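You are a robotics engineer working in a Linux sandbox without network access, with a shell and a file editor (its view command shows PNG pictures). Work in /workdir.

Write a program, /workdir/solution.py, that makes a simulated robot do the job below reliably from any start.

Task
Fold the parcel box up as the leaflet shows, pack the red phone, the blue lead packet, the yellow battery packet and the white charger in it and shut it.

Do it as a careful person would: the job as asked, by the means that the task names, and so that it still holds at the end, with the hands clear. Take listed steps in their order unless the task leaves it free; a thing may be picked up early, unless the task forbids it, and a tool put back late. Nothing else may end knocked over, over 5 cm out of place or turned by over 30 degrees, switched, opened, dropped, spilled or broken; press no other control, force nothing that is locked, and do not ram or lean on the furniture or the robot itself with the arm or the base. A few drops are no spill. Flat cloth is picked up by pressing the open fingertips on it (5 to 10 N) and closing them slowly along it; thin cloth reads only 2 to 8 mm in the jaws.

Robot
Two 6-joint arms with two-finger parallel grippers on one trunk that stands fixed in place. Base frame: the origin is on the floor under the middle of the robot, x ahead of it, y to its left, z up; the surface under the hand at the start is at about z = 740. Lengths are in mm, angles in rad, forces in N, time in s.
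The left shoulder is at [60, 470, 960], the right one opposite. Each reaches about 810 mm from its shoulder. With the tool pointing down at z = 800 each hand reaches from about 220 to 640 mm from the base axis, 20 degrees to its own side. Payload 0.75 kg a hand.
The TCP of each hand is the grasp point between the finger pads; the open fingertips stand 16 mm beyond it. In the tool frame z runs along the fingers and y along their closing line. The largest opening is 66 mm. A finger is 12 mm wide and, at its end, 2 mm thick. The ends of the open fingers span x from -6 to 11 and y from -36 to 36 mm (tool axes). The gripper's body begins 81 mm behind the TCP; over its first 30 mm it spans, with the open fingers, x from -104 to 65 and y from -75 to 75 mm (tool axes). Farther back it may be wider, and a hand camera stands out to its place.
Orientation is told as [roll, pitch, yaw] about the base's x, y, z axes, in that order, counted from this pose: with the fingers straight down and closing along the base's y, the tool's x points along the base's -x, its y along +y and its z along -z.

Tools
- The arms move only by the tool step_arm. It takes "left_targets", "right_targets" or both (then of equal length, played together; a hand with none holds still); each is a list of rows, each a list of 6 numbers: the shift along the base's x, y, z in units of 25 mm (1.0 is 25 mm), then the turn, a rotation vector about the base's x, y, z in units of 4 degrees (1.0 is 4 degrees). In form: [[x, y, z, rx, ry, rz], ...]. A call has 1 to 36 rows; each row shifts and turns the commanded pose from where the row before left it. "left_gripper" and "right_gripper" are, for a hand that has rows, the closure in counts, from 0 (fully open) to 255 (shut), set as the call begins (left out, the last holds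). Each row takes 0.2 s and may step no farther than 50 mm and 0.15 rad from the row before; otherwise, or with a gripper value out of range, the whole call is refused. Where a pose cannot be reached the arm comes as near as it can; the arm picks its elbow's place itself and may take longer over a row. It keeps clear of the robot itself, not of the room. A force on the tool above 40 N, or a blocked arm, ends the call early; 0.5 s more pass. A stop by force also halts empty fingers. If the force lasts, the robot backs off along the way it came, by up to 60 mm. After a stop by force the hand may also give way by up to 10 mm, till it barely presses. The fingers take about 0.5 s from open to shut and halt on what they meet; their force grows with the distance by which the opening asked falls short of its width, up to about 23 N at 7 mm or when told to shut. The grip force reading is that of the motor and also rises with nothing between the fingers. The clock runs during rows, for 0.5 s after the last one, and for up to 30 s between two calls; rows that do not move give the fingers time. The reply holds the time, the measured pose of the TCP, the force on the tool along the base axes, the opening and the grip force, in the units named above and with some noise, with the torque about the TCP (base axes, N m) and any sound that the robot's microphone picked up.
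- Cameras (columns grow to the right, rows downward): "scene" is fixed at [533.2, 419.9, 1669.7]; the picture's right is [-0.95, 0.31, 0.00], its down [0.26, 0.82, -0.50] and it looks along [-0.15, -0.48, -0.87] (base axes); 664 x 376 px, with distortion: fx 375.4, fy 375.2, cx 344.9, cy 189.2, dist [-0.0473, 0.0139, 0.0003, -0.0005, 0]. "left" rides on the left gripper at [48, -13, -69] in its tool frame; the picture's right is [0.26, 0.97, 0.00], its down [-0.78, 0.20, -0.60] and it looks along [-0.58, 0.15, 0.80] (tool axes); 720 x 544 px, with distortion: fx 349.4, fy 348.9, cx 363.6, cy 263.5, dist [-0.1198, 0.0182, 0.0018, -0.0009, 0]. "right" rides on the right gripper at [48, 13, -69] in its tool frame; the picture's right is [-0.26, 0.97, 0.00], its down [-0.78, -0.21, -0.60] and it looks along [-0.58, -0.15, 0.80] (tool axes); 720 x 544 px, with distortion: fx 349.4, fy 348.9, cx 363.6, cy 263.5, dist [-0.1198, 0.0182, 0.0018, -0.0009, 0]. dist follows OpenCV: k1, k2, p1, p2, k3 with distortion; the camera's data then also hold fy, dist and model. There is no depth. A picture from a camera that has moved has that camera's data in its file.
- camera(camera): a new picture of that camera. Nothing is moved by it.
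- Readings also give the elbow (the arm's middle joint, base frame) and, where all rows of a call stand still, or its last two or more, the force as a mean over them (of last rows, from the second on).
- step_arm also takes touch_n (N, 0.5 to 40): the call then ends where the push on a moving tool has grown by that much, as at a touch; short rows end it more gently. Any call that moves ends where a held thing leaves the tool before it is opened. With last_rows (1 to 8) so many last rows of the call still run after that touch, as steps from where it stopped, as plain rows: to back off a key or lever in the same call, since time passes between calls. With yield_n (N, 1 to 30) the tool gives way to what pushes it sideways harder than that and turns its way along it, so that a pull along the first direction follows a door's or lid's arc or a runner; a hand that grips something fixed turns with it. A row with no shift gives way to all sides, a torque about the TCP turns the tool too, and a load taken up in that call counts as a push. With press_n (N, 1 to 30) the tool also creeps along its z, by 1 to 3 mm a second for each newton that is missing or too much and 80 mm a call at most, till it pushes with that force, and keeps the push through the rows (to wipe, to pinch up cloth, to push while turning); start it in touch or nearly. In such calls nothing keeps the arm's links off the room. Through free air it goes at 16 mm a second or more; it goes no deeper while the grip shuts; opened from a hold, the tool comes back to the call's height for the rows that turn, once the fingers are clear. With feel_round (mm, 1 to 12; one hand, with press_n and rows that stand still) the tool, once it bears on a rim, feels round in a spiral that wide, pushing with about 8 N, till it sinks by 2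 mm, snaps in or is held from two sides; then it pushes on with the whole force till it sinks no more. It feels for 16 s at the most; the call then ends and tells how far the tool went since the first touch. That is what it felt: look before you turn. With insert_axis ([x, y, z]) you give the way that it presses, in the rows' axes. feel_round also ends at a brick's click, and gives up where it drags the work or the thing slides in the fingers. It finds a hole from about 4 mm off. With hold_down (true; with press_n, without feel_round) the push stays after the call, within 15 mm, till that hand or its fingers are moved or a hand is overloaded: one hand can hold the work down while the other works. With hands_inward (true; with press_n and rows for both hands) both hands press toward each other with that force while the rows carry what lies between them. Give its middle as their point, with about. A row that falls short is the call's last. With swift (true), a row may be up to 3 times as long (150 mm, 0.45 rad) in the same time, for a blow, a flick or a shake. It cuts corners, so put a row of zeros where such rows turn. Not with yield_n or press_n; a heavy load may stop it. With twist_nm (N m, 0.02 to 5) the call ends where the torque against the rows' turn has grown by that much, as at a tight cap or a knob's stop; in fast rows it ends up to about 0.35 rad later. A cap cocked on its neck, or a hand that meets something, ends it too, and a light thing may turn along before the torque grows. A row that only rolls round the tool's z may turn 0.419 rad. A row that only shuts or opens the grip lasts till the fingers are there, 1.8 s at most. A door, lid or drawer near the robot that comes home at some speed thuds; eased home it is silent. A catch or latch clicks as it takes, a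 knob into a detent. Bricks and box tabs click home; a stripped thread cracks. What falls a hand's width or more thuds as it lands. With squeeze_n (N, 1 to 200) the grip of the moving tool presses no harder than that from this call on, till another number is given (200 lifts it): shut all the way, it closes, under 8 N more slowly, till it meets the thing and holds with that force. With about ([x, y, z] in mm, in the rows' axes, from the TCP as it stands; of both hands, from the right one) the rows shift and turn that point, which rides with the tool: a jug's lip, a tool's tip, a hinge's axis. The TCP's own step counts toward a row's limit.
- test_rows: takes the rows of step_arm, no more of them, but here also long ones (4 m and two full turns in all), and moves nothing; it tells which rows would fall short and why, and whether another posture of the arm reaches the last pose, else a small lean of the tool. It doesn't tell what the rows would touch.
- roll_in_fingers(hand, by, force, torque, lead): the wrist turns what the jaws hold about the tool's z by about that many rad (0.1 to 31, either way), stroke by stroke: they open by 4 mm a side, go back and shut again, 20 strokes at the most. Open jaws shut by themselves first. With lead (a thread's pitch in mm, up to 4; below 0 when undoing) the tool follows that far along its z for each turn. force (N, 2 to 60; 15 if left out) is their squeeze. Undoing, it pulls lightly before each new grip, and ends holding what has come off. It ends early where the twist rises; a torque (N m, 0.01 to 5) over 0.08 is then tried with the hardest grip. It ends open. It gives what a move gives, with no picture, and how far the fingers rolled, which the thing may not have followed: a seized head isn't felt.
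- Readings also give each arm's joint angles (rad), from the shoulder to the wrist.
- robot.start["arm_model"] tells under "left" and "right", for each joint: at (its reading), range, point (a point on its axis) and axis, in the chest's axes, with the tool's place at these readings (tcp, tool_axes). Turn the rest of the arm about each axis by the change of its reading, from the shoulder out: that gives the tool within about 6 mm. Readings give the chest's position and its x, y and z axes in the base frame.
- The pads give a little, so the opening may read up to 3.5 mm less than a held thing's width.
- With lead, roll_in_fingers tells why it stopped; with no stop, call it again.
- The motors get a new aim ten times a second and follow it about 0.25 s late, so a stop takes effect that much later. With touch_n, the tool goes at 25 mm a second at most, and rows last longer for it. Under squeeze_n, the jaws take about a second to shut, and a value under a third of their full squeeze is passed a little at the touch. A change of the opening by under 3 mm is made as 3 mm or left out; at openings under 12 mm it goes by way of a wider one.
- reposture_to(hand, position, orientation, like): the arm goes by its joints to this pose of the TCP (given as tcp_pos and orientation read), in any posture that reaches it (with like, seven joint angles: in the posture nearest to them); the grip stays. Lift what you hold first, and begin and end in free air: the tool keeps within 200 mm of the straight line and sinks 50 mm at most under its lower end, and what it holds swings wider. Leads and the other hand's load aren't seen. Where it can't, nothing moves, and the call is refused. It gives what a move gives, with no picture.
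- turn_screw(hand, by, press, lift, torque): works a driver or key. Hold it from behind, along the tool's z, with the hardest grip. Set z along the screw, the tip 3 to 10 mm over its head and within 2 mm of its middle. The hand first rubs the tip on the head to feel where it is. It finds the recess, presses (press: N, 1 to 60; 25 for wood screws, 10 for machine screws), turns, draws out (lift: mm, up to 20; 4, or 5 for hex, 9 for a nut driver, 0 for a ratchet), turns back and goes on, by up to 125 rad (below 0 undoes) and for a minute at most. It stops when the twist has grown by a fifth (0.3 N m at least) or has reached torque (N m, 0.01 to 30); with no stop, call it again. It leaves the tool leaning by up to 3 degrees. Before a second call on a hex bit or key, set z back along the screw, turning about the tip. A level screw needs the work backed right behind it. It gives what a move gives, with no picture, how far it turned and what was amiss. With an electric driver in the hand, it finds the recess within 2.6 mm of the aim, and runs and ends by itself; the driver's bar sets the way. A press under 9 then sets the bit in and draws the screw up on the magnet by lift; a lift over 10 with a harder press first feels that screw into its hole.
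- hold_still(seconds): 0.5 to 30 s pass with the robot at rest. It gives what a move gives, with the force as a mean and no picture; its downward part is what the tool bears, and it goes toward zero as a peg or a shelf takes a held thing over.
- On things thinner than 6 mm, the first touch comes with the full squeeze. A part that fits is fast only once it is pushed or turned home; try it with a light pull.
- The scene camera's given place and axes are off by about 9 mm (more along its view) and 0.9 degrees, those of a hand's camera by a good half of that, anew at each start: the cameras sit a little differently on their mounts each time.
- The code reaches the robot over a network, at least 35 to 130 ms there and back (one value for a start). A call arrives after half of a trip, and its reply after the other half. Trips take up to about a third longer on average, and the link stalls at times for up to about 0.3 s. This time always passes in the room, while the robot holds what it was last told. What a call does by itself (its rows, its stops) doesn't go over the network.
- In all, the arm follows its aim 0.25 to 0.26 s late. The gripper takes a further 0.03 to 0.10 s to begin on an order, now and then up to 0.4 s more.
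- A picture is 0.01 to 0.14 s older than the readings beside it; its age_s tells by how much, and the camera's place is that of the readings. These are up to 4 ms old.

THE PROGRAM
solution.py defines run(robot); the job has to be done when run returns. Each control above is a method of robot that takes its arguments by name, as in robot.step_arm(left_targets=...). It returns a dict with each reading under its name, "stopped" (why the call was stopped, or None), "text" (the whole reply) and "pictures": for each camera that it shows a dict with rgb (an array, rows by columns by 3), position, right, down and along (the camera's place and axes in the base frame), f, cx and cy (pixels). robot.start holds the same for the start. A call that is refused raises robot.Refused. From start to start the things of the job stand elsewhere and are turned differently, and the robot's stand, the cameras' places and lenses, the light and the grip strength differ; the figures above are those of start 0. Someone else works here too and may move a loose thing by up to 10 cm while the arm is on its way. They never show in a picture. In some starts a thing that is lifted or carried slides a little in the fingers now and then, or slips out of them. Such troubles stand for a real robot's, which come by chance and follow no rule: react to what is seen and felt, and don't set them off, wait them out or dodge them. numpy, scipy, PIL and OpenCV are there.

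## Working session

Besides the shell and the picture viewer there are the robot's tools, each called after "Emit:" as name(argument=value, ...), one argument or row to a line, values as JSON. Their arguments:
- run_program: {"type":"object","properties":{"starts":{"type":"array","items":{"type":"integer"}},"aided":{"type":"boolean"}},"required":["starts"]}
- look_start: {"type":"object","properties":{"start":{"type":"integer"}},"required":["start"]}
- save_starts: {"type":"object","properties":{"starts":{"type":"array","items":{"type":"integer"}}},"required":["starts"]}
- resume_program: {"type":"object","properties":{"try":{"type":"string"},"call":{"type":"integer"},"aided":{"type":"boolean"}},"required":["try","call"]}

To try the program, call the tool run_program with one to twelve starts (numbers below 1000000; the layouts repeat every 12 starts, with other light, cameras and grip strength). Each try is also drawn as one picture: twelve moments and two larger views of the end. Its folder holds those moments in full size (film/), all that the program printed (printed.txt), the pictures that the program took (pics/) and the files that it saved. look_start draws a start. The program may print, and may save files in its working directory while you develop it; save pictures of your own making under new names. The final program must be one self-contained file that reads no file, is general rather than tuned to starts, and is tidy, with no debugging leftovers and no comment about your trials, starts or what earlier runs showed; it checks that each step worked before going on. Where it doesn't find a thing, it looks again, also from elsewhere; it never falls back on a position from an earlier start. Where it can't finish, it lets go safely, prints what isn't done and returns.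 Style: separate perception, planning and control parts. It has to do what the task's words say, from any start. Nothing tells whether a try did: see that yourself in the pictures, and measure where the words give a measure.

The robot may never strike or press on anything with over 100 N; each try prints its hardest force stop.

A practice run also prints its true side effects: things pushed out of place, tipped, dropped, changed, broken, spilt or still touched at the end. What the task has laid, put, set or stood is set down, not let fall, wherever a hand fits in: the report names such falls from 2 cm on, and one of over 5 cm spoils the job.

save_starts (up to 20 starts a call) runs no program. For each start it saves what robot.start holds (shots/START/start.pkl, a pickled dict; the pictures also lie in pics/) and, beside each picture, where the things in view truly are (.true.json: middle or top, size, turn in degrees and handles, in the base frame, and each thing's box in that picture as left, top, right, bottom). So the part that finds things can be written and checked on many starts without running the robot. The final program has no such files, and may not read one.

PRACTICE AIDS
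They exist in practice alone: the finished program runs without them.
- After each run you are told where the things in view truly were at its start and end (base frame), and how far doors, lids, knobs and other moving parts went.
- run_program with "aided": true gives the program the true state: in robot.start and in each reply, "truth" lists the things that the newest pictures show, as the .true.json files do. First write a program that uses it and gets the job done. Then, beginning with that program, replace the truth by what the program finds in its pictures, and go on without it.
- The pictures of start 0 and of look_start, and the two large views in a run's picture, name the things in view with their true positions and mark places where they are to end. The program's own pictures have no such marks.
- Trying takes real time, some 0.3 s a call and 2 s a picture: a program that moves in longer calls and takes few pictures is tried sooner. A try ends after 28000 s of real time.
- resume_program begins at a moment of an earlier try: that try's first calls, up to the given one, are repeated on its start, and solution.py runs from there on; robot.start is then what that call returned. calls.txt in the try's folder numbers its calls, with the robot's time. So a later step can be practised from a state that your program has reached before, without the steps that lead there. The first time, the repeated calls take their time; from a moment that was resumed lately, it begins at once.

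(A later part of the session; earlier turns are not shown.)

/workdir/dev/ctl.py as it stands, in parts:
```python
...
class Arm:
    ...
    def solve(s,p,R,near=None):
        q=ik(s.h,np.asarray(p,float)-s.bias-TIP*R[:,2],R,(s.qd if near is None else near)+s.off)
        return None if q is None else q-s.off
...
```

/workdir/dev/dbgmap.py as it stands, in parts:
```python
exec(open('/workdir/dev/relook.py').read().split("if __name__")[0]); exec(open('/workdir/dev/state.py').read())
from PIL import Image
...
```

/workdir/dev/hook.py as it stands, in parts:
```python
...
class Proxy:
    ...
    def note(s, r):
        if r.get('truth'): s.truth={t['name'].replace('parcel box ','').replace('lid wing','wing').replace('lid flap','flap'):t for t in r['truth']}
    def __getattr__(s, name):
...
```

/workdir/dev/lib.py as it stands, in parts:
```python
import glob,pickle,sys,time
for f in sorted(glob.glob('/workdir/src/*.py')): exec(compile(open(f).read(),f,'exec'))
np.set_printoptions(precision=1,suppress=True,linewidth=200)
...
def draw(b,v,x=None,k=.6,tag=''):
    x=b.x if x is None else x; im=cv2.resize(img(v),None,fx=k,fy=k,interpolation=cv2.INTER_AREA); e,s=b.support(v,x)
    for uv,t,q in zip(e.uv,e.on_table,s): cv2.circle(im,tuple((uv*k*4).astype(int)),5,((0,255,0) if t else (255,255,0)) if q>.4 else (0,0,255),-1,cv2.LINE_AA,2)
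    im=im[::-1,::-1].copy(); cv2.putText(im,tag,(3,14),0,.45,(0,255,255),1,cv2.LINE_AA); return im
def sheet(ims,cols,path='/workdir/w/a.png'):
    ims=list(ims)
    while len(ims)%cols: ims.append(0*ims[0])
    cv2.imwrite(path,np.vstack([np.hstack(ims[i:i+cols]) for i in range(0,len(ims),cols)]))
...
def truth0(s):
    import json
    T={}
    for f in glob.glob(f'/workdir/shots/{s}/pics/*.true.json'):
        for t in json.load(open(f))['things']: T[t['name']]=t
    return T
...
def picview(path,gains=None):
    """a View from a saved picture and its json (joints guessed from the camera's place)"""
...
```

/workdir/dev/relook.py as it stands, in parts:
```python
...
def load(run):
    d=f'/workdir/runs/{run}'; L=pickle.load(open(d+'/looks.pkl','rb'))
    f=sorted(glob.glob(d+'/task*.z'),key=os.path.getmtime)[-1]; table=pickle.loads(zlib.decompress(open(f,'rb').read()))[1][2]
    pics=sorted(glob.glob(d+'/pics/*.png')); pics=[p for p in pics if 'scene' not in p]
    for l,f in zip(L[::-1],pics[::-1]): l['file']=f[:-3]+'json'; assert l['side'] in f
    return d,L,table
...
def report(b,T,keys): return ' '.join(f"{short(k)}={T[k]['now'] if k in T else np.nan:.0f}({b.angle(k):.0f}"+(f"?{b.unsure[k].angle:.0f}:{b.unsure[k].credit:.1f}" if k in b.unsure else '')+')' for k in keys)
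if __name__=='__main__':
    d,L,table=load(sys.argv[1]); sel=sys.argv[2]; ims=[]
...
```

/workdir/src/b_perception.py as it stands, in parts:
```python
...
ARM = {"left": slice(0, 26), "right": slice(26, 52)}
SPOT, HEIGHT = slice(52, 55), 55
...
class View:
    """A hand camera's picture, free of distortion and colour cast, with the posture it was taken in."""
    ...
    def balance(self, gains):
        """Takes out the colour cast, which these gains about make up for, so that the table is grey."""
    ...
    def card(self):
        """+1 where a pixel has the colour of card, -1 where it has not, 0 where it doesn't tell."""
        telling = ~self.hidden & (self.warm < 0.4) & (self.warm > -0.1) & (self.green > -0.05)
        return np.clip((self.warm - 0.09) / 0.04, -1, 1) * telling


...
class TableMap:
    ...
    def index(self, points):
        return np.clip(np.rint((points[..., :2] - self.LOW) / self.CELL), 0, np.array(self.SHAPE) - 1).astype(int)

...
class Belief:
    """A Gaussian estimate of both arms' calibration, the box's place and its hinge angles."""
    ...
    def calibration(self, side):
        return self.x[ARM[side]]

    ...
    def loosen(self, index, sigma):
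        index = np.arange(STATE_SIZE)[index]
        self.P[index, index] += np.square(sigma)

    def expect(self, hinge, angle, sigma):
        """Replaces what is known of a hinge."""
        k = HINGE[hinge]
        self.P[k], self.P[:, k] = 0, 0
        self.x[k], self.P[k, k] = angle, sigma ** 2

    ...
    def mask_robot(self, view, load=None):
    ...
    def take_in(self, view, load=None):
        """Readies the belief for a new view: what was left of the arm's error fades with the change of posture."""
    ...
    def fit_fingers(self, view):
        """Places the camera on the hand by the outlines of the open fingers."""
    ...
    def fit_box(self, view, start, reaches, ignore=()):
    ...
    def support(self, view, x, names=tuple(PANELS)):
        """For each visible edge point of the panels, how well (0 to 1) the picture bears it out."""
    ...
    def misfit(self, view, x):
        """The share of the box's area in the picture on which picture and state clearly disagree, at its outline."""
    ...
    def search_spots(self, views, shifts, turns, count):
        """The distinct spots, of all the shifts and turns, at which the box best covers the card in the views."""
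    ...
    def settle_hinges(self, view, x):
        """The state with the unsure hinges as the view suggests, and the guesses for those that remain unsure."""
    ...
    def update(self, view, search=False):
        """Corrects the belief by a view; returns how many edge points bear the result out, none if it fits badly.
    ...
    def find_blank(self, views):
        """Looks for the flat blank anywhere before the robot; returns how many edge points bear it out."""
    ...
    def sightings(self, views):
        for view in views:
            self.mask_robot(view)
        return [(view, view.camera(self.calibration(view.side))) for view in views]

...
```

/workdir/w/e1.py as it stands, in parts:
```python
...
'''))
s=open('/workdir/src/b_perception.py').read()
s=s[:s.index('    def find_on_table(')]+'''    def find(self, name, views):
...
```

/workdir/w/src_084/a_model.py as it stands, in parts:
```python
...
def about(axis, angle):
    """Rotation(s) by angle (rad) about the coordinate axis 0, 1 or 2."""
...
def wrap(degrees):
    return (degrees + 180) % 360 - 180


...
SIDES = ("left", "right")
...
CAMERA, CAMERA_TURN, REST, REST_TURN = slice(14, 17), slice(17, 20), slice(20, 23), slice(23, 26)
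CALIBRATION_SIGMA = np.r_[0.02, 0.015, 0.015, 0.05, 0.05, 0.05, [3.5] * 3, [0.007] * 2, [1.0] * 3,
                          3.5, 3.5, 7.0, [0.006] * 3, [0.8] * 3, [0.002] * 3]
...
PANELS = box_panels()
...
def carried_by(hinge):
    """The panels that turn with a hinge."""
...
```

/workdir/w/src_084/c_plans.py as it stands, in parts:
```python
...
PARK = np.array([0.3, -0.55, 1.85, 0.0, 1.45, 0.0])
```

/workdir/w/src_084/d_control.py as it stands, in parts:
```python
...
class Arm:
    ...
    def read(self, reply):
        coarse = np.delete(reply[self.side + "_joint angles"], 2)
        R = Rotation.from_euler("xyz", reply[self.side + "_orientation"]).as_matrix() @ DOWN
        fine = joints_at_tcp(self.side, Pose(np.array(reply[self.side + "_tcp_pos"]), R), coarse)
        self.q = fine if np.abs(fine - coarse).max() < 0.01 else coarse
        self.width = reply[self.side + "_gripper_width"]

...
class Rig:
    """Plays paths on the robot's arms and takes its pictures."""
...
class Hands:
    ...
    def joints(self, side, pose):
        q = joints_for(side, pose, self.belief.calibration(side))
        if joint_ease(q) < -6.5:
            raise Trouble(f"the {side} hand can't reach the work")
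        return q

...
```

```bash
cd /workdir && sed -n 560,740p src/b_perception.py; grep -n "CALIBRATION_SIGMA" -B8 -A8 src/a_model.py | sed -n 1,50p
```

```text
        return self.fit(view, measure, start, reaches)

    def support(self, view, x, names=tuple(PANELS)):
        """For each visible edge point of the panels, how well (0 to 1) the picture bears it out."""
        owners = [k for k, name in enumerate(PANELS) if name in names]
        edges = trace_edges(view, view.camera(x[ARM[view.side]]), self.box_bodies(x), owners, self.table)
        if not len(edges.uv):
            return edges, np.zeros(0)
        offsets, strength = edge_profiles(view, edges, 3)
        return edges, np.clip((strength * np.exp(-0.5 * (offsets / 3) ** 2)).max(1) / 1.5 - 0.33, 0, 1)

    def card_evidence(self, view, step):
        """The view's card colour, thinned out. The floor's colour is much the same, only a little less yellow."""
        card = cv2.blur(view.card(), (step, step))[::step, ::step]
        if self.table.bare is None:
            yellow = cv2.blur(view.green, (15, 15))[::step, ::step]
            return np.minimum(card, card * np.clip((yellow - 0.002) / 0.004, 0, 1) + (card < 0))
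        uv = np.stack(np.meshgrid(np.arange(0, view.shape[1], step), np.arange(0, view.shape[0], step)), -1)
        camera = view.camera(self.calibration(view.side))
        return np.where(self.table.lies_behind(camera.p, view.rays(camera, uv)), card, np.minimum(card, 0.3 * card))

    def misfit(self, view, x):
        """The share of the box's area in the picture on which picture and state clearly disagree, at its outline."""
        camera = view.camera(x[ARM[view.side]])
        card = self.card_evidence(view, 4) * ~grow(view.covered(camera, self.packed_bodies(x) + self.thing_bodies(), 4), 3)
        model = view.covered(camera, self.box_bodies(x), 4)
        wrong = shrink(model & (card < -0.5) | ~model & (card > 0.5) & (self.table.bare is not None), 1)
        patches, outline = ndimage.label(wrong)[0], grow(model, 2) & ~shrink(model, 2)
        return (wrong & np.isin(patches, patches[outline])).sum() / max((model & (card != 0)).sum(), 500)

    def search_spots(self, views, shifts, turns, count):
        """The distinct spots, of all the shifts and turns, at which the box best covers the card in the views."""
        evidence = [(view, view.camera(self.calibration(view.side)), self.card_evidence(view, 8)) for view in views]
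        poses = panel_poses(self.angles())
        bodies = [(PANELS[name].solid, poses[name]) for name in PANELS]

        def score(spot):
            frame, total = on_table(spot, self.x[HEIGHT]), 0
            for view, camera, card in evidence:
                mask = view.covered(Pose((camera.p - frame.p) @ frame.R, frame.R.T @ camera.R), bodies, 8)
                total += card[mask].sum() - 0.7 * np.maximum(card[grow(mask, 4) & ~mask], 0).sum()
            return total

        spots = sorted((self.spot + spot for spot in itertools.product(shifts, shifts, turns)), key=score, reverse=True)
        peaks = [climb(score, spot, [(20, 20, 8), (8, 8, 3), (3, 3, 1)]) for spot in distinct(spots[:150], (65, 65, 25), 3 * count)]
        return distinct([spot for spot, _ in sorted(peaks, key=lambda peak: -peak[1])], (28, 28, 15), count)

    def hinge_scorer(self, view, x, hinges, names):
        """A function that tells how well angles of these hinges agree with the named panels' edges and with the card."""
        index, (low, high) = [HINGE[hinge] for hinge in hinges], np.array([self.unsure[hinge][:2] for hinge in hinges]).T
        camera, card, state = view.camera(x[ARM[view.side]]), self.card_evidence(view, 3), x.copy()

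        @functools.cache
        def score(*angles):
            state[index], surprise = angles, angles - self.x[index]
            if (angles < low - 0.01).any() or (angles > high + 0.01).any():
                return -np.inf
            return ((self.support(view, state, names)[1] - 0.45).sum()
                    + card[view.covered(camera, self.box_bodies(state), 3)].sum() / 40
                    + (1.5 * np.exp(-0.5 * (surprise / 7) ** 2) - np.minimum(0.5 * (surprise / 30) ** 2, 4)).sum())

        return lambda angles: score(*np.round(angles, 2))

    def search_hinges(self, view, x, hinges):
        """The state with the angles of linked hinges that the view bears out best, and by how much each beats distant ones."""
        index, (low, high) = [HINGE[hinge] for hinge in hinges], np.array([self.unsure[hinge][:2] for hinge in hinges]).T
        names = {name for hinge in hinges for name in carried_by(hinge)}
        others = {name for hinge in self.unsure for name in carried_by(hinge)} - names
        score = self.hinge_scorer(view, x, hinges, names)
        each = (len(hinges) * 90 / np.prod(high - low)) ** (1 / len(hinges))
        grid = itertools.product(*(np.linspace(a, b, int((b - a) * min(each, 0.4)) + 2) for a, b in zip(low, high)))
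        grid = sorted(map(np.array, grid), key=score, reverse=True)
        moves = np.linalg.inv([[other in carried_by(hinge) for other in hinges] for hinge in hinges])
        starts = [np.clip(self.x[index], low, high), *grid[:len(hinges) + 1], *distinct(grid, 9, 3)]
        peaks = sorted((climb(score, start, (4, 2, 1), moves)[0] for start in starts), key=score, reverse=True)
        rivals = []
        for angles in distinct([*peaks[:1], starts[0], *peaks[1:]], 4, 4):
            fitted = x.copy()
            fitted[index] = angles
            fitted = self.fit_box(view, fitted, (8, 5, 3), others)[0]
            fitted[index] = np.clip(fitted[index], low, high)
            rivals.append((self.hinge_scorer(view, fitted, hinges, set(PANELS) - others)(fitted[index]), fitted))
        top, best = max(rivals, key=lambda rival: rival[0])
        near = self.hinge_scorer(view, best, hinges, names)
        nudged = [best[index] + 10 * move for move in np.concatenate([np.eye(len(hinges)), moves, -np.eye(len(hinges)), -moves])]
        leads = [(top - merit, fitted[index]) for merit, fitted in rivals]
        leads += [(near(best[index]) - near(angles), angles) for angles in nudged + distinct(grid, 9, 6)]
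        return best, [min(9, *(lead for lead, angles in leads if abs(angles[k] - best[i]) > 9)) for k, i in enumerate(index)]

    def settle_hinges(self, view, x):
        """The state with the unsure hinges as the view suggests, and the guesses for those that remain unsure."""
        guesses, settled = {}, []
        for root in (name for name in HINGES if PANELS[name].parent == "base"):
            hinges = [name for name in carried_by(root) if name in self.unsure]
            if hinges:
                x, leads = self.search_hinges(view, x, hinges)
                for hinge, lead in zip(hinges, leads):
                    guess, angle = self.unsure[hinge], x[HINGE[hinge]]
                    credit = lead + guess.credit * (1 if abs(angle - guess.angle) < 9 else -1)
                    borne = self.support(view, x, [hinge])[1]
                    if credit > 2.5 and borne.sum() + 3 > 0.4 * len(borne):
                        settled.append(hinge)
                    else:
                        guesses[hinge] = guess._replace(angle=angle if credit > 0 else guess.angle, credit=abs(credit))
        for hinge in settled:
            self.expect(hinge, x[HINGE[hinge]], 4)
        return x, guesses

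    def update(self, view, search=False):
        """Corrects the belief by a view; returns how many edge points bear the result out, none if it fits badly.

        With search, a box that isn't where it was expected is looked for round about."""
        saved = self.x.copy(), self.P.copy()
        for lost in (False, True)[:1 + search]:
            if lost:
                self.x[SPOT] = self.search_spots([view], (-80, -40, 0, 40, 80), (-16, 0, 16), 1)[0]
                self.loosen(SPOT, (15, 15, 5))
            x, guesses, reaches = self.x, {}, (28, 18, 11, 7, 4, 3)
            if self.unsure:
                x = self.fit_box(view, x, (24, 14, 8, 5), [name for hinge in self.unsure for name in carried_by(hinge)])[0]
                (x, guesses), reaches = self.settle_hinges(view, x), (8, 5, 4, 3)
            loose = [name for hinge in guesses for name in carried_by(hinge)]
            x, P = self.fit_box(view, x, reaches, loose)
            edges, borne = self.support(view, x, [name for name in PANELS if name not in loose])
            outline = borne[edges.on_table]
            if (self.misfit(view, x) < (0.15 if loose else 0.04) and outline.sum() + 2 > 0.7 * len(outline)
                    and borne.sum() >= 30 * lost):
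                self.x, self.P, self.unsure = x, P, guesses
                return borne.sum()
            self.x, self.P = saved[0].copy(), saved[1].copy()
        return 0

    def find_blank(self, views):
        """Looks for the flat blank anywhere before the robot; returns how many edge points bear it out."""
        self.x[SPOT] = 420, -60, 180
        for view in views:
            self.mask_robot(view)
        prior, results = (self.x.copy(), self.P.copy()), []

        def go_through(x, P, count):
            self.x, self.P, self.postures, total = x.copy(), P.copy(), {}, 0
            shown = [len(self.support(view, x)[1]) for view in views]
            for k in np.argsort(shown)[::-1][:count]:
                if shown[k] > 15:
                    self.take_in(views[k])
                    total += self.update(views[k], True)
            return total, self.x, self.P

        richest = sorted(views, key=lambda view: (view.card() > 0).sum())[-4:]
        for spot in self.search_spots(richest, range(-180, 181, 60), range(-180, 180, 20), 3):
            prior[0][SPOT] = spot
            results.append(go_through(*prior, 4))
        x = max(results, key=lambda result: result[0])[1]
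        return go_through(x, prior[1] * 0.5, len(views))[0]

    def sightings(self, views):
        for view in views:
            self.mask_robot(view)
        return [(view, view.camera(self.calibration(view.side))) for view in views]

    def map_table(self, views):
        self.table.survey(self.sightings(views), self.box_bodies(), self.thing_bodies(), self.x[HEIGHT])

    def find(self, name, views):
        """Looks for a loose thing on the table or on the floor of the box; returns whether it was seen."""
        others, sightings, expected = self.other_bodies(name), self.sightings(views), self.things.get(name)

        def allowed(point):
            free = all(solid.distance((point * [1, 1, 0] + [0, 0, pose.p[2]] - pose.p) @ pose.R) > 8 for solid, pose in others)
            return free and np.hypot(*point[:2]) < 1000 and self.table.at(self.table.inset, point) > -50

        spot = find_thing(name, sightings, self.x[HEIGHT], allowed, expected)
        if spot is not None and self.in_box(spot):
            spot = find_thing(name, sightings, self.x[HEIGHT] + CARD, allowed, spot)
        if spot is not None:
            before = self.things.get(name, spot)[2]
            self.things[name] = np.r_[spot[:2], before + wrap(2 * (spot[2] - before)) / 2]
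        return spot is not None
141-JOINT_AXES = (2, 1, 1, 2, 1, 2)
142-LINKS = np.array([[0, 0, 0], [59.5, 0, 300], [0, 0, 200], [0, 0, 100], [0, 0, 104.8], [0, 0, 111]])
143-TIP_AHEAD = 16.0
144-DOWN = np.diag([-1.0, 1, -1])
145-
146-# An arm's calibration: how the real arm differs from the one that the readings assume.
147-ZEROS, FOOT, FOOT_TILT, LENGTHS = slice(0, 6), slice(6, 9), slice(9, 11), slice(11, 14)
148-CAMERA, CAMERA_TURN, REST, REST_TURN = slice(14, 17), slice(17, 20), slice(20, 23), slice(23, 26)
149:CALIBRATION_SIGMA = np.r_[0.02, 0.015, 0.015, 0.05, 0.05, 0.05, [3.5] * 3, [0.007] * 2, [1.0] * 3,
150-                          3.5, 3.5, 7.0, [0.006] * 3, [0.8] * 3, [0.002] * 3]
151-AS_READ = np.zeros(26)
152-
153-
154-def arm_chain(side, q, calibration=AS_READ):
155-    """The tip's pose, and each joint's place and axis, for one posture or a row of them."""
156-    links = LINKS.copy()
157-    links[[1, 2, 5], 2] += calibration[LENGTHS]
```

```bash
cd /workdir && cat > dev/rs3.py <<'E'
"""replays the survey of a dev run with a trace: rs3.py RUN_startS"""
exec(open('/workdir/dev/relook.py').read().split("if __name__")[0])
d,L,table=load(sys.argv[1]); V=[]; G={}
for l in L[:9]:
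    pic=json.load(open(l['file'])); pic['rgb']=cv2.imread(l['file'][:-4]+'png')[:,:,::-1].copy()
    V.append(View(l['side'],pic,l['joints'],l['widths'],G.get(l['side']))); G[l['side']]=V[-1].gains
b=Belief()
for v in V[:2]: b.fit_fingers(v)
print('fingers',*[(s,b.calibration(s)[CAMERA],np.degrees(b.calibration(s)[CAMERA_TURN])) for s in SIDES])
rig=Rig.__new__(Rig); rig.gains={}; rig.balance(V)
u0=Belief.update
def upd(s,v,*a,**k):
    r=u0(s,v,*a,**k); print(' view',V.index(v),v.side,f'{r:.0f}',s.spot,f'{s.x[HEIGHT]:.1f}',np.degrees(s.calibration(v.side)[:6])); return r
Belief.update=upd
print(b.find_blank(V)); print([t['centre'] for l in L[:9] for k,t in l['truth'].items() if k=='parcel box'][:1])
for s in SIDES: print(s,(b.calibration(s)/CALIBRATION_SIGMA))
ims=[]
for k,v in enumerate(V): b.mask_robot(v); ims.append(draw(b,v,k=.55,tag=f'{k} {v.side}'))
sheet(ims,3)
E
python dev/rs3.py 086_start750005
```

```text
fingers ('left', array([-3.4, -2. , -3.4]), array([ 0. , -0.1,  0. ])) ('right', array([1. , 1.3, 2. ]), array([-0.,  0.,  0.]))
 view 5 left 114 [ 358.2 -116.3  192.8] 740.4 [-0.2  0.2  0.   0.9 -1.9  0.6]
 view 6 left 139 [ 352.7 -114.1  190.2] 738.7 [-0.3  0.7 -0.5  0.9 -1.8 -2.1]
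 view 3 right 89 [ 372.2 -155.9  194.5] 738.0 [ 0.5 -0.8 -0.5 -0.7 -1.4 -1.6]
 view 1 right 133 [355.3 -87.1 195.6] 736.4 [-0.2  0.  -1.2  4.2 -1.  -5.6]
 view 5 left 0 [ 407. -248.   15.] 740.0 [0. 0. 0. 0. 0. 0.]
 view 6 left 0 [ 407. -248.   15.] 740.0 [0. 0. 0. 0. 0. 0.]
 view 3 right 0 [ 407. -248.   15.] 740.0 [0. 0. 0. 0. 0. 0.]
 view 1 right 0 [ 407. -248.   15.] 740.0 [0. 0. 0. 0. 0. 0.]
 view 6 left 0 [ 386. -260.  366.] 740.0 [0. 0. 0. 0. 0. 0.]
 view 5 left 0 [ 386. -260.  366.] 740.0 [0. 0. 0. 0. 0. 0.]
 view 1 right 0 [ 386. -260.  366.] 740.0 [0. 0. 0. 0. 0. 0.]
 view 3 right 0 [ 386. -260.  366.] 740.0 [0. 0. 0. 0. 0. 0.]
 view 3 right 89 [ 362.2 -145.3  198.6] 736.5 [-0.1 -0.1 -1.3  3.4 -2.3 -6.3]
 view 6 left 139 [ 380.2 -125.4  194.1] 735.6 [ 0.8  0.8 -0.8  0.9 -1.5  2.8]
 view 1 right 127 [341.1 -82.7 191.3] 735.4 [ 0.8 -0.2 -1.3  4.3 -1.6 -0.3]
 view 5 left 99 [ 333.3 -103.1  190.8] 739.9 [ 0.5  0.4 -1.6  2.6  0.4  0.3]
 view 4 right 89 [359.3 -97.3 190.1] 740.1 [ 0.4 -1.9 -0.5  5.   0.3  0.3]
 view 2 right 0 [359.3 -97.3 190.1] 740.1 [ 0.4 -1.9 -0.5  5.   0.3  0.3]
 view 8 left 0 [359.3 -97.3 190.1] 740.1 [ 0.5  0.4 -1.5  2.6  0.3  0.3]
 view 7 left 0 [359.3 -97.3 190.1] 740.1 [ 0.5  0.4 -1.5  2.6  0.3  0.3]
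 view 0 left 0 [359.3 -97.3 190.1] 740.1 [ 0.5  0.4 -1.5  2.6  0.3  0.3]
542.6038046384531
[[348.0, -112.0, 741.0]]
left [ 0.4  0.4 -1.8  0.9  0.1  0.1  0.1  0.3  0.   3.  -1.3 -0.5 -0.5 -0.1 -1.1 -0.5 -0.5  0.7  0.7  0.5 -0.   0.  -0.   0.   0.  -0. ]
right [ 0.3 -2.2 -0.6  1.7  0.1  0.1 -0.1 -0.4 -0.1 -6.3  0.  -0.3 -1.2 -0.   0.5  1.2  0.3  6.  -1.2 -0.9  0.  -0.  -0.1  0.   0.   0. ]
```

View /workdir/w/a.png

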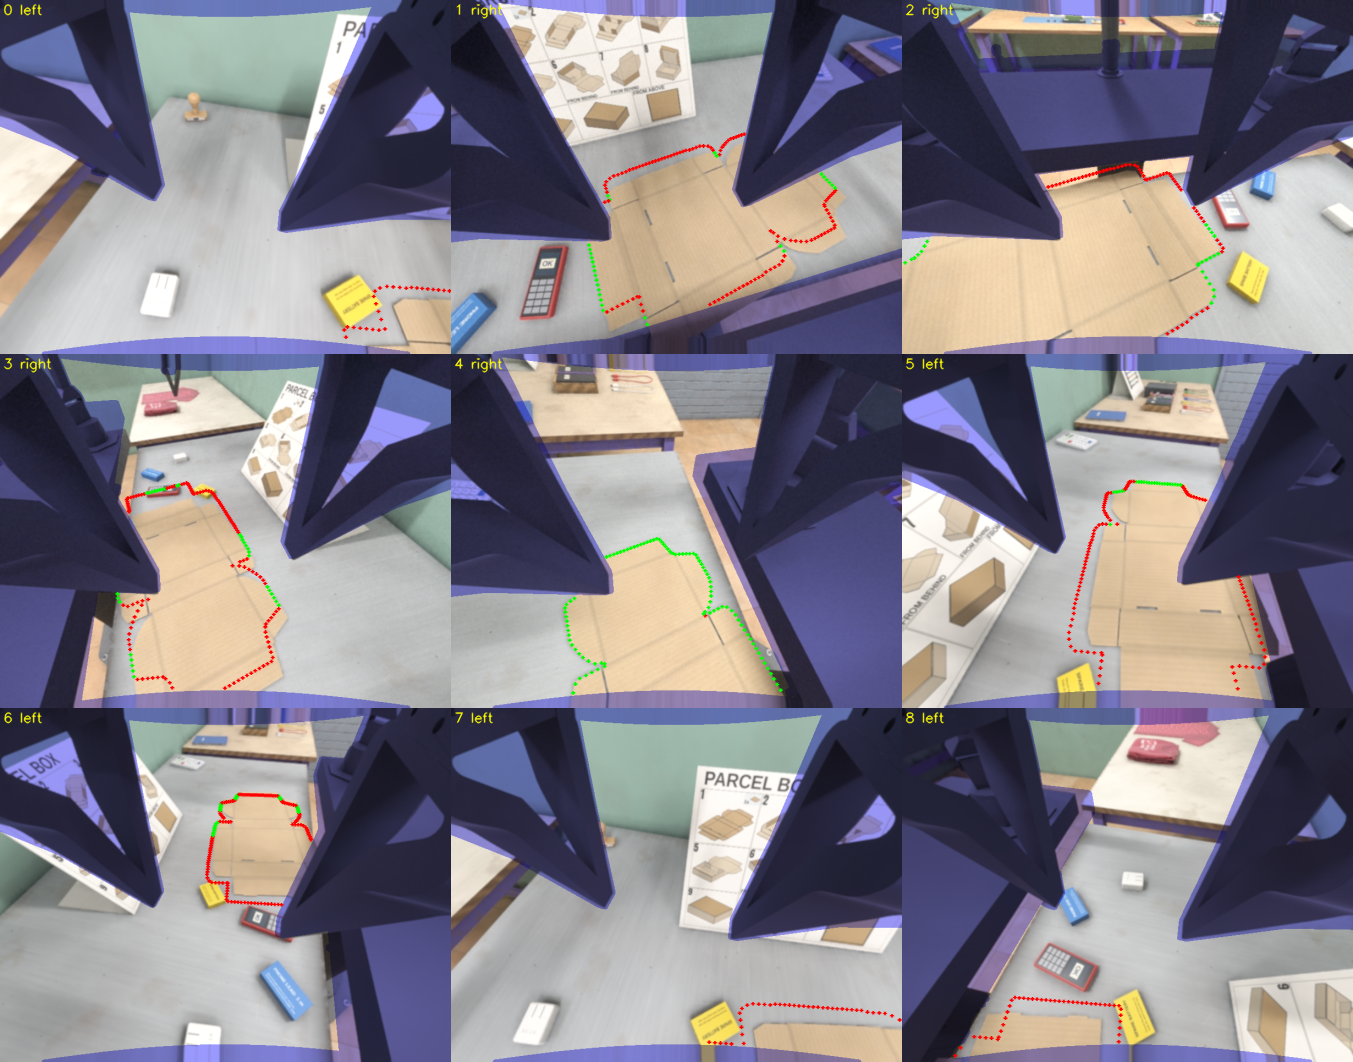

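```bash
cd /workdir; nproc; free -g | head -2; cat > dev/rs4.py <<'E'
"""replays find_blank on many runs: rs4.py OUT PATTERN..."""
import os; os.environ['OMP_NUM_THREADS']=os.environ['OPENBLAS_NUM_THREADS']='1'
exec(open('/workdir/dev/lib.py').read())
import multiprocessing as mp
cv2.setNumThreads(1)
BOX={0:(303,-151,115),1:(444,-53,-171),2:(350,-34,162),3:(401,-126,-155),4:(411,-31,153),5:(348,-112,-169),7:(374,-13,-173),8:(379,-165,166),9:(432,-58,178),10:(449,-155,-150),11:(430,-116,178)}
t6=truth0(6)['parcel box']; BOX[6]=(*t6['centre'][:2],t6['yaw'])
def views(run):
    fs=[f for f in sorted(glob.glob(f'/workdir/runs/{run}/pics/*.png'),key=lambda f:int(f.split('/')[-1].split('_')[0])) if 'scene' not in f][:9]; V=[]; G={}
    fs[:2]=sorted(fs[:2])
    for f in fs: s='left' if 'left' in f.split('/')[-1] else 'right'; V.append(picview(f,G.get(s))); G[s]=V[-1].gains
    return V
def one(run):
    V=views(run); b=Belief()
    for v in V[:2]: b.fit_fingers(v)
    rig=Rig.__new__(Rig); rig.gains={}; rig.balance(V); t=time.process_time(); total=b.find_blank(V); t=time.process_time()-t
    T=np.array(BOX[int(run.split('start')[1])%12],float); e=b.spot-T; e[2]=wrap(e[2])
    z=np.r_[b.calibration('left'),b.calibration('right')]/np.tile(CALIBRATION_SIGMA,2)
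    x=b.x.copy()
    for s in SIDES: x[ARM[s]][REST.start:]=0
    sup=[]
    for v in V: b.mask_robot(v); sup.append(b.support(v,x)[1])
    return run,dict(total=total,e=e,z=z,x=b.x,h=b.x[HEIGHT],fit=np.concatenate(sup).mean(),t=t)
if __name__=='__main__':
    runs=sorted({d.split('/')[-1] for p in sys.argv[2:] for d in glob.glob(f'/workdir/runs/{p}') if len(glob.glob(d+'/pics/*.png'))>20})
    with mp.Pool(os.cpu_count()) as pool: R=dict(pool.map(one,runs,1))
    pickle.dump(R,open(sys.argv[1],'wb'))
    print(len(R),'runs; fit pct',np.percentile([r['fit']*100 for r in R.values()],[0,5,25,50]),'err pct',np.percentile([np.hypot(*r['e'][:2]) for r in R.values()],[50,90,100]),'t',np.percentile([r['t'] for r in R.values()],[50,100]))
    for run,r in sorted(R.items(),key=lambda i:i[1]['fit'])[:14]: print(run,f"total {r['total']:.0f} fit {r['fit']:.2f} e{r['e']} h{r['h']:.1f} zmax {np.abs(r['z']).max():.1f}@{np.abs(r['z']).argmax()} chi {(r['z']**2).sum():.0f}")
E
time python dev/rs4.py w/rs_old.pkl '08[3-6]_start*'
```

```text
2
               total        used        free      shared  buff/cache   available
Mem:               3           0           3           0           0           3
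37 runs; fit pct [83.7 85.4 91.2 95.5] err pct [ 4.5  8.4 11.2] t [ 7.4 11.2]
084_start7205 total 720 fit 0.84 e[ 3.   1.3 -0.3] h739.0 zmax 3.5@35 chi 51
084_start6004 total 768 fit 0.84 e[8.1 1.4 0. ] h737.0 zmax 1.2@34 chi 14
085_start640000 total 749 fit 0.86 e[ 6.3  0.9 -0.1] h738.1 zmax 1.8@41 chi 18
083_start106 total 644 fit 0.86 e[-0.6 -1.2 -0.3] h738.9 zmax 1.3@35 chi 10
083_start100 total 784 fit 0.86 e[ 7.6  0.3 -0.1] h738.2 zmax 1.6@44 chi 17
086_start750005 total 703 fit 0.88 e[ 3.8 -2.6 -0.6] h738.0 zmax 3.4@35 chi 37
085_start750005 total 701 fit 0.89 e[ 4.  -2.5 -0.6] h737.7 zmax 3.5@35 chi 40
084_start8406 total 738 fit 0.90 e[ 1.7 -1.5 -0.9] h738.7 zmax 1.6@31 chi 19
083_start101 total 764 fit 0.91 e[ 2.  -1.2 -0.7] h738.1 zmax 2.3@26 chi 27
083_start102 total 716 fit 0.91 e[ 3.3 -0.9 -0.8] h738.0 zmax 1.7@31 chi 21
085_start420002 total 722 fit 0.92 e[ 4.8 -2.4 -0.1] h738.4 zmax 2.1@42 chi 14
084_start3602 total 735 fit 0.92 e[ 6.1 -4.2 -0.3] h738.3 zmax 1.8@16 chi 25
084_start10808 total 789 fit 0.92 e[ 5.9 -0.1  0.6] h739.3 zmax 1.5@42 chi 18
083_start104 total 807 fit 0.93 e[ 5.5 -1.   0.4] h739.4 zmax 2.2@41 chi 19
real	2m50.775s
user	5m28.399s
sys	0m1.668s
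```

```bash
cd /workdir && grep -l "can't be made out" runs/0{7,8}*_start*/printed.txt | tr '\n' ' '; echo; grep -c BAD runs/0{72,73,75,78,81,82}_start*/log.txt | awk -F: '{printf "%s ",$2}'; echo
python - <<'E'
import re
p='/workdir/src/b_perception.py'; s=open(p).read()
old=s[s.index("    def update(self, view, search=False):"):s.index("    def sightings(self, views):")]
new='''    def update(self, view, search=False, still=False):
        """Corrects the belief by a view; returns how many edge points bear the result out, none if it fits badly.

        With search, a box that isn't where it was expected is looked for round about. If it is known to have lain
        still, the difference is put down to what is uncertain, the arm's calibration above all, as far as that is credible."""
        saved = self.x.copy(), self.P.copy()
        for lost in (False, True)[:1 + search]:
            x, guesses, reaches = self.x.copy(), {}, (28, 18, 11, 7, 4, 3)
            if lost:
                x[SPOT] = self.search_spots([view], (-80, -40, 0, 40, 80), (-16, 0, 16), 1)[0]
            if lost and not still:
                self.x[SPOT] = x[SPOT]
                self.loosen(SPOT, (15, 15, 5))
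            if self.unsure:
                x = self.fit_box(view, x, (24, 14, 8, 5), [name for hinge in self.unsure for name in carried_by(hinge)])[0]
                (x, guesses), reaches = self.settle_hinges(view, x), (8, 5, 4, 3)
            loose = [name for hinge in guesses for name in carried_by(hinge)]
            x, P = self.fit_box(view, x, reaches, loose)
            edges, borne = self.support(view, x, [name for name in PANELS if name not in loose])
            outline = borne[edges.on_table]
            if (self.misfit(view, x) < (0.15 if loose else 0.04) and outline.sum() + 2 > 0.7 * len(outline)
                    and borne.sum() >= 30 * lost and not (still and self.surprise(x) > 60)):
                self.x, self.P, self.unsure = x, P, guesses
                return borne.sum()
            self.x, self.P = saved[0].copy(), saved[1].copy()
        return 0

    def find_blank(self, views):
        """Looks for the flat blank anywhere before the robot; returns how many edge points of all views bear it out."""
        self.x[SPOT] = 420, -60, 180
        for view in views:
            self.mask_robot(view)
        prior, results = (self.x.copy(), self.P.copy()), []

        def go_through(x, P, count):
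            self.x, self.P, self.postures, total = x.copy(), P.copy(), {}, 0
            shown = [len(self.support(view, x)[1]) for view in views]
            for k in np.argsort(shown)[::-1][:count]:
                if shown[k] > 15:
                    self.take_in(views[k])
                    total += self.update(views[k], True, True)
            return total, self.x, self.P

        richest = sorted(views, key=lambda view: (view.card() > 0).sum())[-4:]
        for spot in self.search_spots(richest, range(-180, 181, 60), range(-180, 180, 20), 3):
            prior[0][SPOT] = spot
            results.append(go_through(*prior, 4))
        x = max(results, key=lambda result: result[0])[1]
        return go_through(x, prior[1] * 0.5, len(views))[0]

'''
s=s.replace(old,new)
s=s.replace('''    def expect(self, hinge, angle, sigma):''','''    def surprise(self, x):
        """How far a state lies from the belief, in standard deviations, squared."""
        return (x - self.x) @ np.linalg.solve(self.P, x - self.x)

    def expect(self, hinge, angle, sigma):''')
open(p,'w').write(s)
E
sed -i 's/^Belief.update=upd/Belief.update=upd\ns0=Belief.surprise\ndef sur(s,x): r=s0(s,x); print(f"  chi {r:.0f}",end=""); return r\nBelief.surprise=sur/' dev/rs3.py; python dev/rs3.py 086_start750005
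```

```text
runs/070_start8/printed.txt runs/073_start34/printed.txt runs/083_start100/printed.txt runs/086_start750005/printed.txt 
5 4 2 4 1 1 1 0 2 1 3 1 2 3 1 0 3 1 0 0 1 2 3 1 2 2 0 1 2 1 1 2 1 0 1 1 0 1 1 1 1 1 1 2 0 2 2 1 
fingers ('left', array([-3.4, -2. , -3.4]), array([ 0. , -0.1,  0. ])) ('right', array([1. , 1.3, 2. ]), array([-0.,  0.,  0.]))
  chi 2 view 5 left 114 [ 358.2 -116.3  192.8] 740.4 [-0.2  0.2  0.   0.9 -1.9  0.6]
  chi 5 view 6 left 139 [ 352.7 -114.1  190.2] 738.7 [-0.3  0.7 -0.5  0.9 -1.8 -2.1]
  chi 6 view 3 right 123 [ 350.2 -112.7  190.1] 738.2 [-1.1 -0.2 -0.2  5.1  1.2 -0.7]
  chi 13 view 1 right 128 [ 349.  -112.9  190.2] 738.4 [-2.4  0.  -0.2  6.4  1.1 -1.9]
 view 5 left 0 [ 407. -248.   15.] 740.0 [0. 0. 0. 0. 0. 0.]
 view 6 left 0 [ 407. -248.   15.] 740.0 [0. 0. 0. 0. 0. 0.]
 view 3 right 0 [ 407. -248.   15.] 740.0 [0. 0. 0. 0. 0. 0.]
 view 1 right 0 [ 407. -248.   15.] 740.0 [0. 0. 0. 0. 0. 0.]
 view 6 left 0 [ 386. -260.  366.] 740.0 [0. 0. 0. 0. 0. 0.]
 view 5 left 0 [ 386. -260.  366.] 740.0 [0. 0. 0. 0. 0. 0.]
 view 1 right 0 [ 386. -260.  366.] 740.0 [0. 0. 0. 0. 0. 0.]
 view 3 right 0 [ 386. -260.  366.] 740.0 [0. 0. 0. 0. 0. 0.]
  chi 2 view 6 left 139 [ 348.7 -111.6  190.2] 737.7 [-0.1  0.3 -0.6  0.5 -1.  -1.9]
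  chi 0 view 1 right 126 [ 347.6 -112.   190. ] 737.8 [-2.5  0.1 -0.2  6.6  1.  -1.7]
  chi 7 view 3 right 125 [ 349.2 -111.5  190.3] 737.8 [-2.5  0.2 -0.1  6.5  1.  -2.1]
  chi 6 view 5 left 112 [ 350.6 -112.9  190.1] 737.6 [-0.1  0.9 -0.7  0.7 -1.8 -2. ]
  chi 5 view 4 right 91 [ 350.8 -113.5  190.2] 737.8 [-2.8  0.2 -0.1  6.6  1.1 -2.3]
  chi 4 view 2 right 72 [ 351.8 -113.2  190.2] 737.8 [-2.8  0.4 -0.3  6.5  1.1 -2.5]
  chi 1 view 8 left 34 [ 351.9 -113.3  190.2] 737.9 [-0.2  0.9 -0.7  0.7 -1.7 -2. ]
  chi 2 view 7 left 30 [ 351.6 -113.2  190.3] 738.0 [-0.2  0.9 -0.6  0.8 -1.7 -2. ]
  chi 0 view 0 left 19 [ 351.7 -113.2  190.2] 738.0 [-0.2  0.9 -0.6  0.9 -1.8 -2. ]
748.0975916796261
[[348.0, -112.0, 741.0]]
left [-0.2  1.  -0.7  0.3 -0.6 -0.7 -0.4  0.2  0.7  0.6  0.2  0.6 -0.3 -0.2 -0.9 -0.6 -0.5 -0.4 -0.7 -0.1 -0.3 -0.2  0.2 -0.3  0.2 -0.1]
right [-2.5  0.4 -0.4  2.3  0.4 -0.9  0.5 -0.2  0.1 -0.8 -0.7 -0.1 -0.7 -0.   0.2  0.4  0.3  0.1  0.3  0.1 -0.2 -0.2 -0.9  0.6 -0.2  0.5]grep: runs/073_start*/log.txt: No such file or directory
grep: runs/078_start*/log.txt: No such file or directory
```

View /workdir/w/a.png

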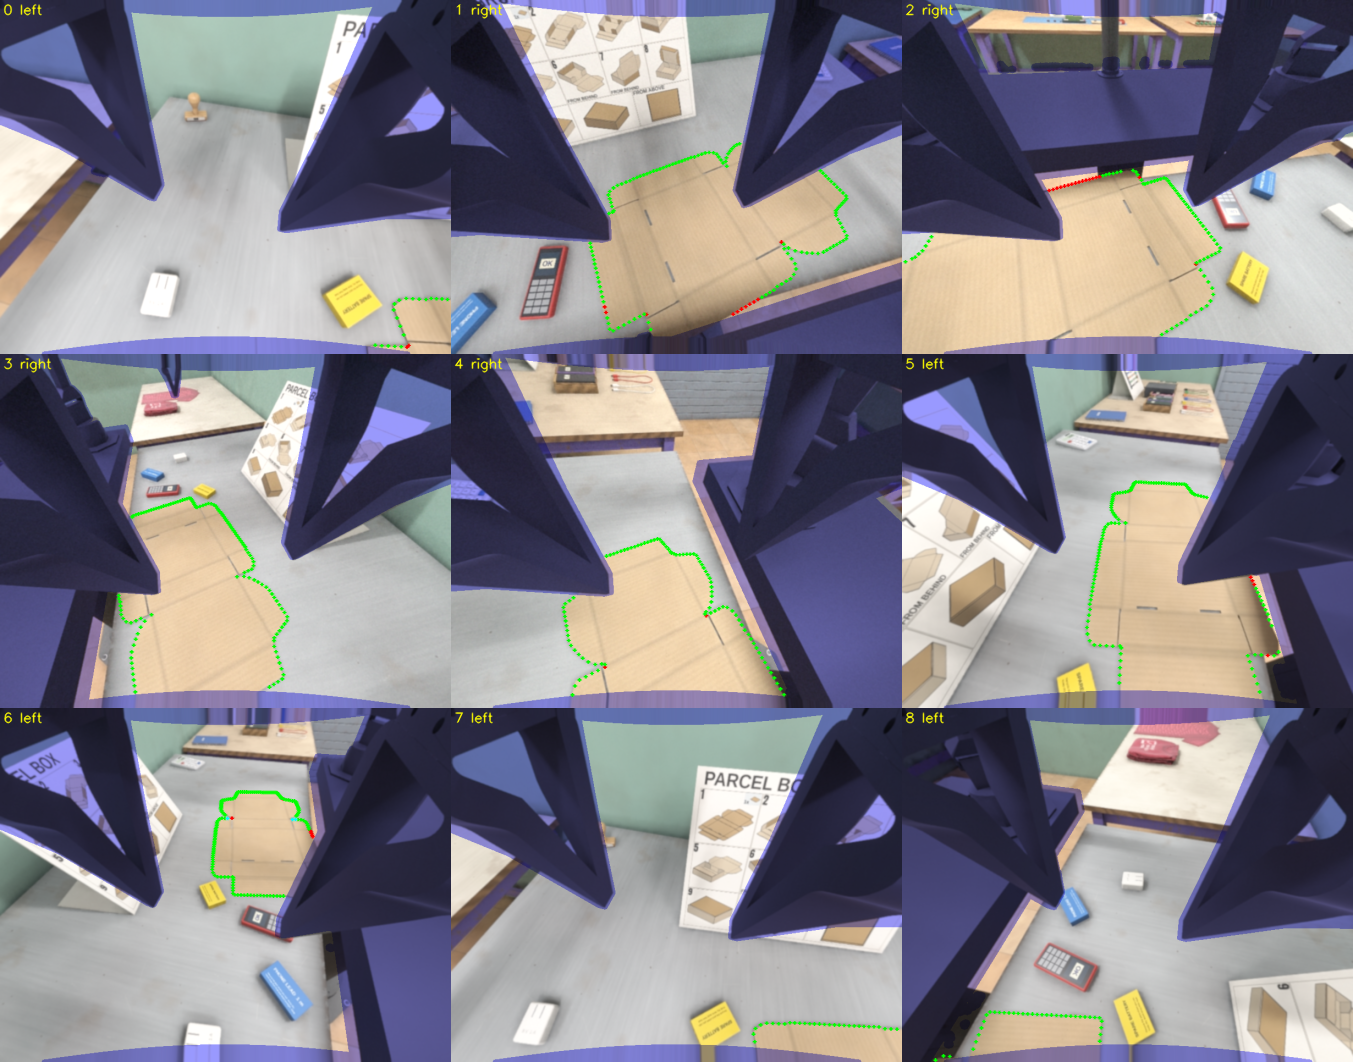

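```bash
cd /workdir && sed -i "s#^for f in sorted(glob.glob('/workdir/src/\*.py'))#for f in sorted(glob.glob(__import__('os').environ.get('SRC','/workdir/src')+'/*.py'))#" dev/lib.py && python - <<'E'
p='/workdir/dev/rs4.py'; s=open(p).read()
s=s.replace("    V=views(run); b=Belief()\n","""    V=views(run); b=Belief(); rng=np.random.default_rng(int(run.split('start')[1])+int(os.environ.get('SEED',0)))
    D={s:float(os.environ.get('STRESS',0))*CALIBRATION_SIGMA[:6]*rng.normal(size=6) for s in SIDES}
    last={s:V[k].joints[s] for k,s in enumerate(SIDES)}
    for k,v in enumerate(V):
        last[v.side]=v.joints[v.side]; v.joints={s:(last[s] if k<2 or s==v.side else PARK)+D[s] for s in SIDES}
""")
open(p,'w').write(s)
E
ls w/src_084; STRESS=1 SRC=w/src_084 python dev/rs4.py w/rs_old1.pkl '08[4-6]_start*' | head -9; STRESS=1 python dev/rs4.py w/rs_new1.pkl '08[4-6]_start*' | head -9
```

```text
a_model.py
b_perception.py
c_moves.py
c_plans.py
d_control.py
e_job.py
25 runs; fit pct [50.  57.  90.9 95.2] err pct [ 5.1 11.  21.9] t [ 7.2 11.1]
084_start8406 total 429 fit 0.50 e[ 6.6 -9.4 -2.2] h740.0 zmax 1.3@43 chi 8
084_start14411 total 803 fit 0.57 e[ 13.2 -17.5  -2.5] h740.1 zmax 1.7@9 chi 19
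084_start7205 total 653 fit 0.57 e[15.5 -6.6  0.3] h737.5 zmax 6.3@35 chi 117
084_start6004 total 768 fit 0.84 e[ 7.9 -1.  -0.2] h737.5 zmax 1.9@3 chi 16
085_start640000 total 751 fit 0.85 e[ 6.2  1.8 -0. ] h736.0 zmax 2.0@34 chi 39
086_start750005 total 752 fit 0.91 e[ 3.8 -1.9 -0.9] h737.1 zmax 2.9@1 chi 28
085_start750005 total 749 fit 0.91 e[ 3.7 -1.3 -0.9] h737.8 zmax 2.8@1 chi 28
084_start10808 total 791 fit 0.92 e[5.8 0.5 0.7] h738.8 zmax 1.5@42 chi 25
25 runs; fit pct [84.  86.4 92.  95.7] err pct [ 4.3  8.2 10.3] t [6.7 7.8]
084_start6004 total 770 fit 0.84 e[ 8.5 -0.1 -0.1] h737.3 zmax 1.9@3 chi 17
085_start640000 total 751 fit 0.85 e[ 6.2  1.8 -0. ] h736.0 zmax 2.0@34 chi 39
084_start8406 total 744 fit 0.90 e[ 2.7 -3.3 -1.1] h738.2 zmax 3.1@3 chi 34
086_start750005 total 752 fit 0.91 e[ 3.8 -1.9 -0.9] h737.1 zmax 2.9@1 chi 28
085_start750005 total 749 fit 0.91 e[ 3.7 -1.3 -0.9] h737.8 zmax 2.8@1 chi 28
084_start7205 total 753 fit 0.91 e[ 1.2 -2.9 -0.7] h738.3 zmax 2.5@29 chi 34
084_start10808 total 791 fit 0.92 e[5.8 0.5 0.7] h738.8 zmax 1.5@42 chi 25
085_start420002 total 714 fit 0.92 e[ 3.5 -1.   0.1] h738.5 zmax 2.5@4 chi 31
```

```bash
cd /workdir && cmp solution.py w/final_084.py && echo "solution.py = final_084"; diff -rq src w/src_084; STRESS=1.8 SEED=5 python dev/rs4.py w/rs_new2.pkl '08[3-6]_start*' | head -9
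```

```text
solution.py = final_084
Files src/b_perception.py and w/src_084/b_perception.py differ
37 runs; fit pct [49.9 80.  90.5 95.2] err pct [ 4.7  8.9 11.7] t [6.  6.9]
083_start102 total 412 fit 0.50 e[ 5.5 -8.8 -1.7] h740.3 zmax 4.1@31 chi 36
083_start104 total 477 fit 0.74 e[10.1 -5.3 -0.3] h739.7 zmax 2.2@31 chi 30
083_start97 total 587 fit 0.81 e[ 3.9 -1.5  0.6] h738.2 zmax 2.8@1 chi 54
084_start6004 total 766 fit 0.84 e[ 7.4  0.5 -0.1] h734.9 zmax 4.5@31 chi 60
085_start640000 total 749 fit 0.86 e[6.1 2.5 0.2] h738.4 zmax 2.4@5 chi 31
083_start100 total 791 fit 0.86 e[7.  1.7 0.3] h733.7 zmax 3.2@31 chi 57
083_start106 total 643 fit 0.87 e[ 0.4 -0.2  0.1] h739.9 zmax 4.0@5 chi 32
086_start750005 total 765 fit 0.90 e[ 1.6  0.5 -0.2] h735.9 zmax 2.2@27 chi 30
```

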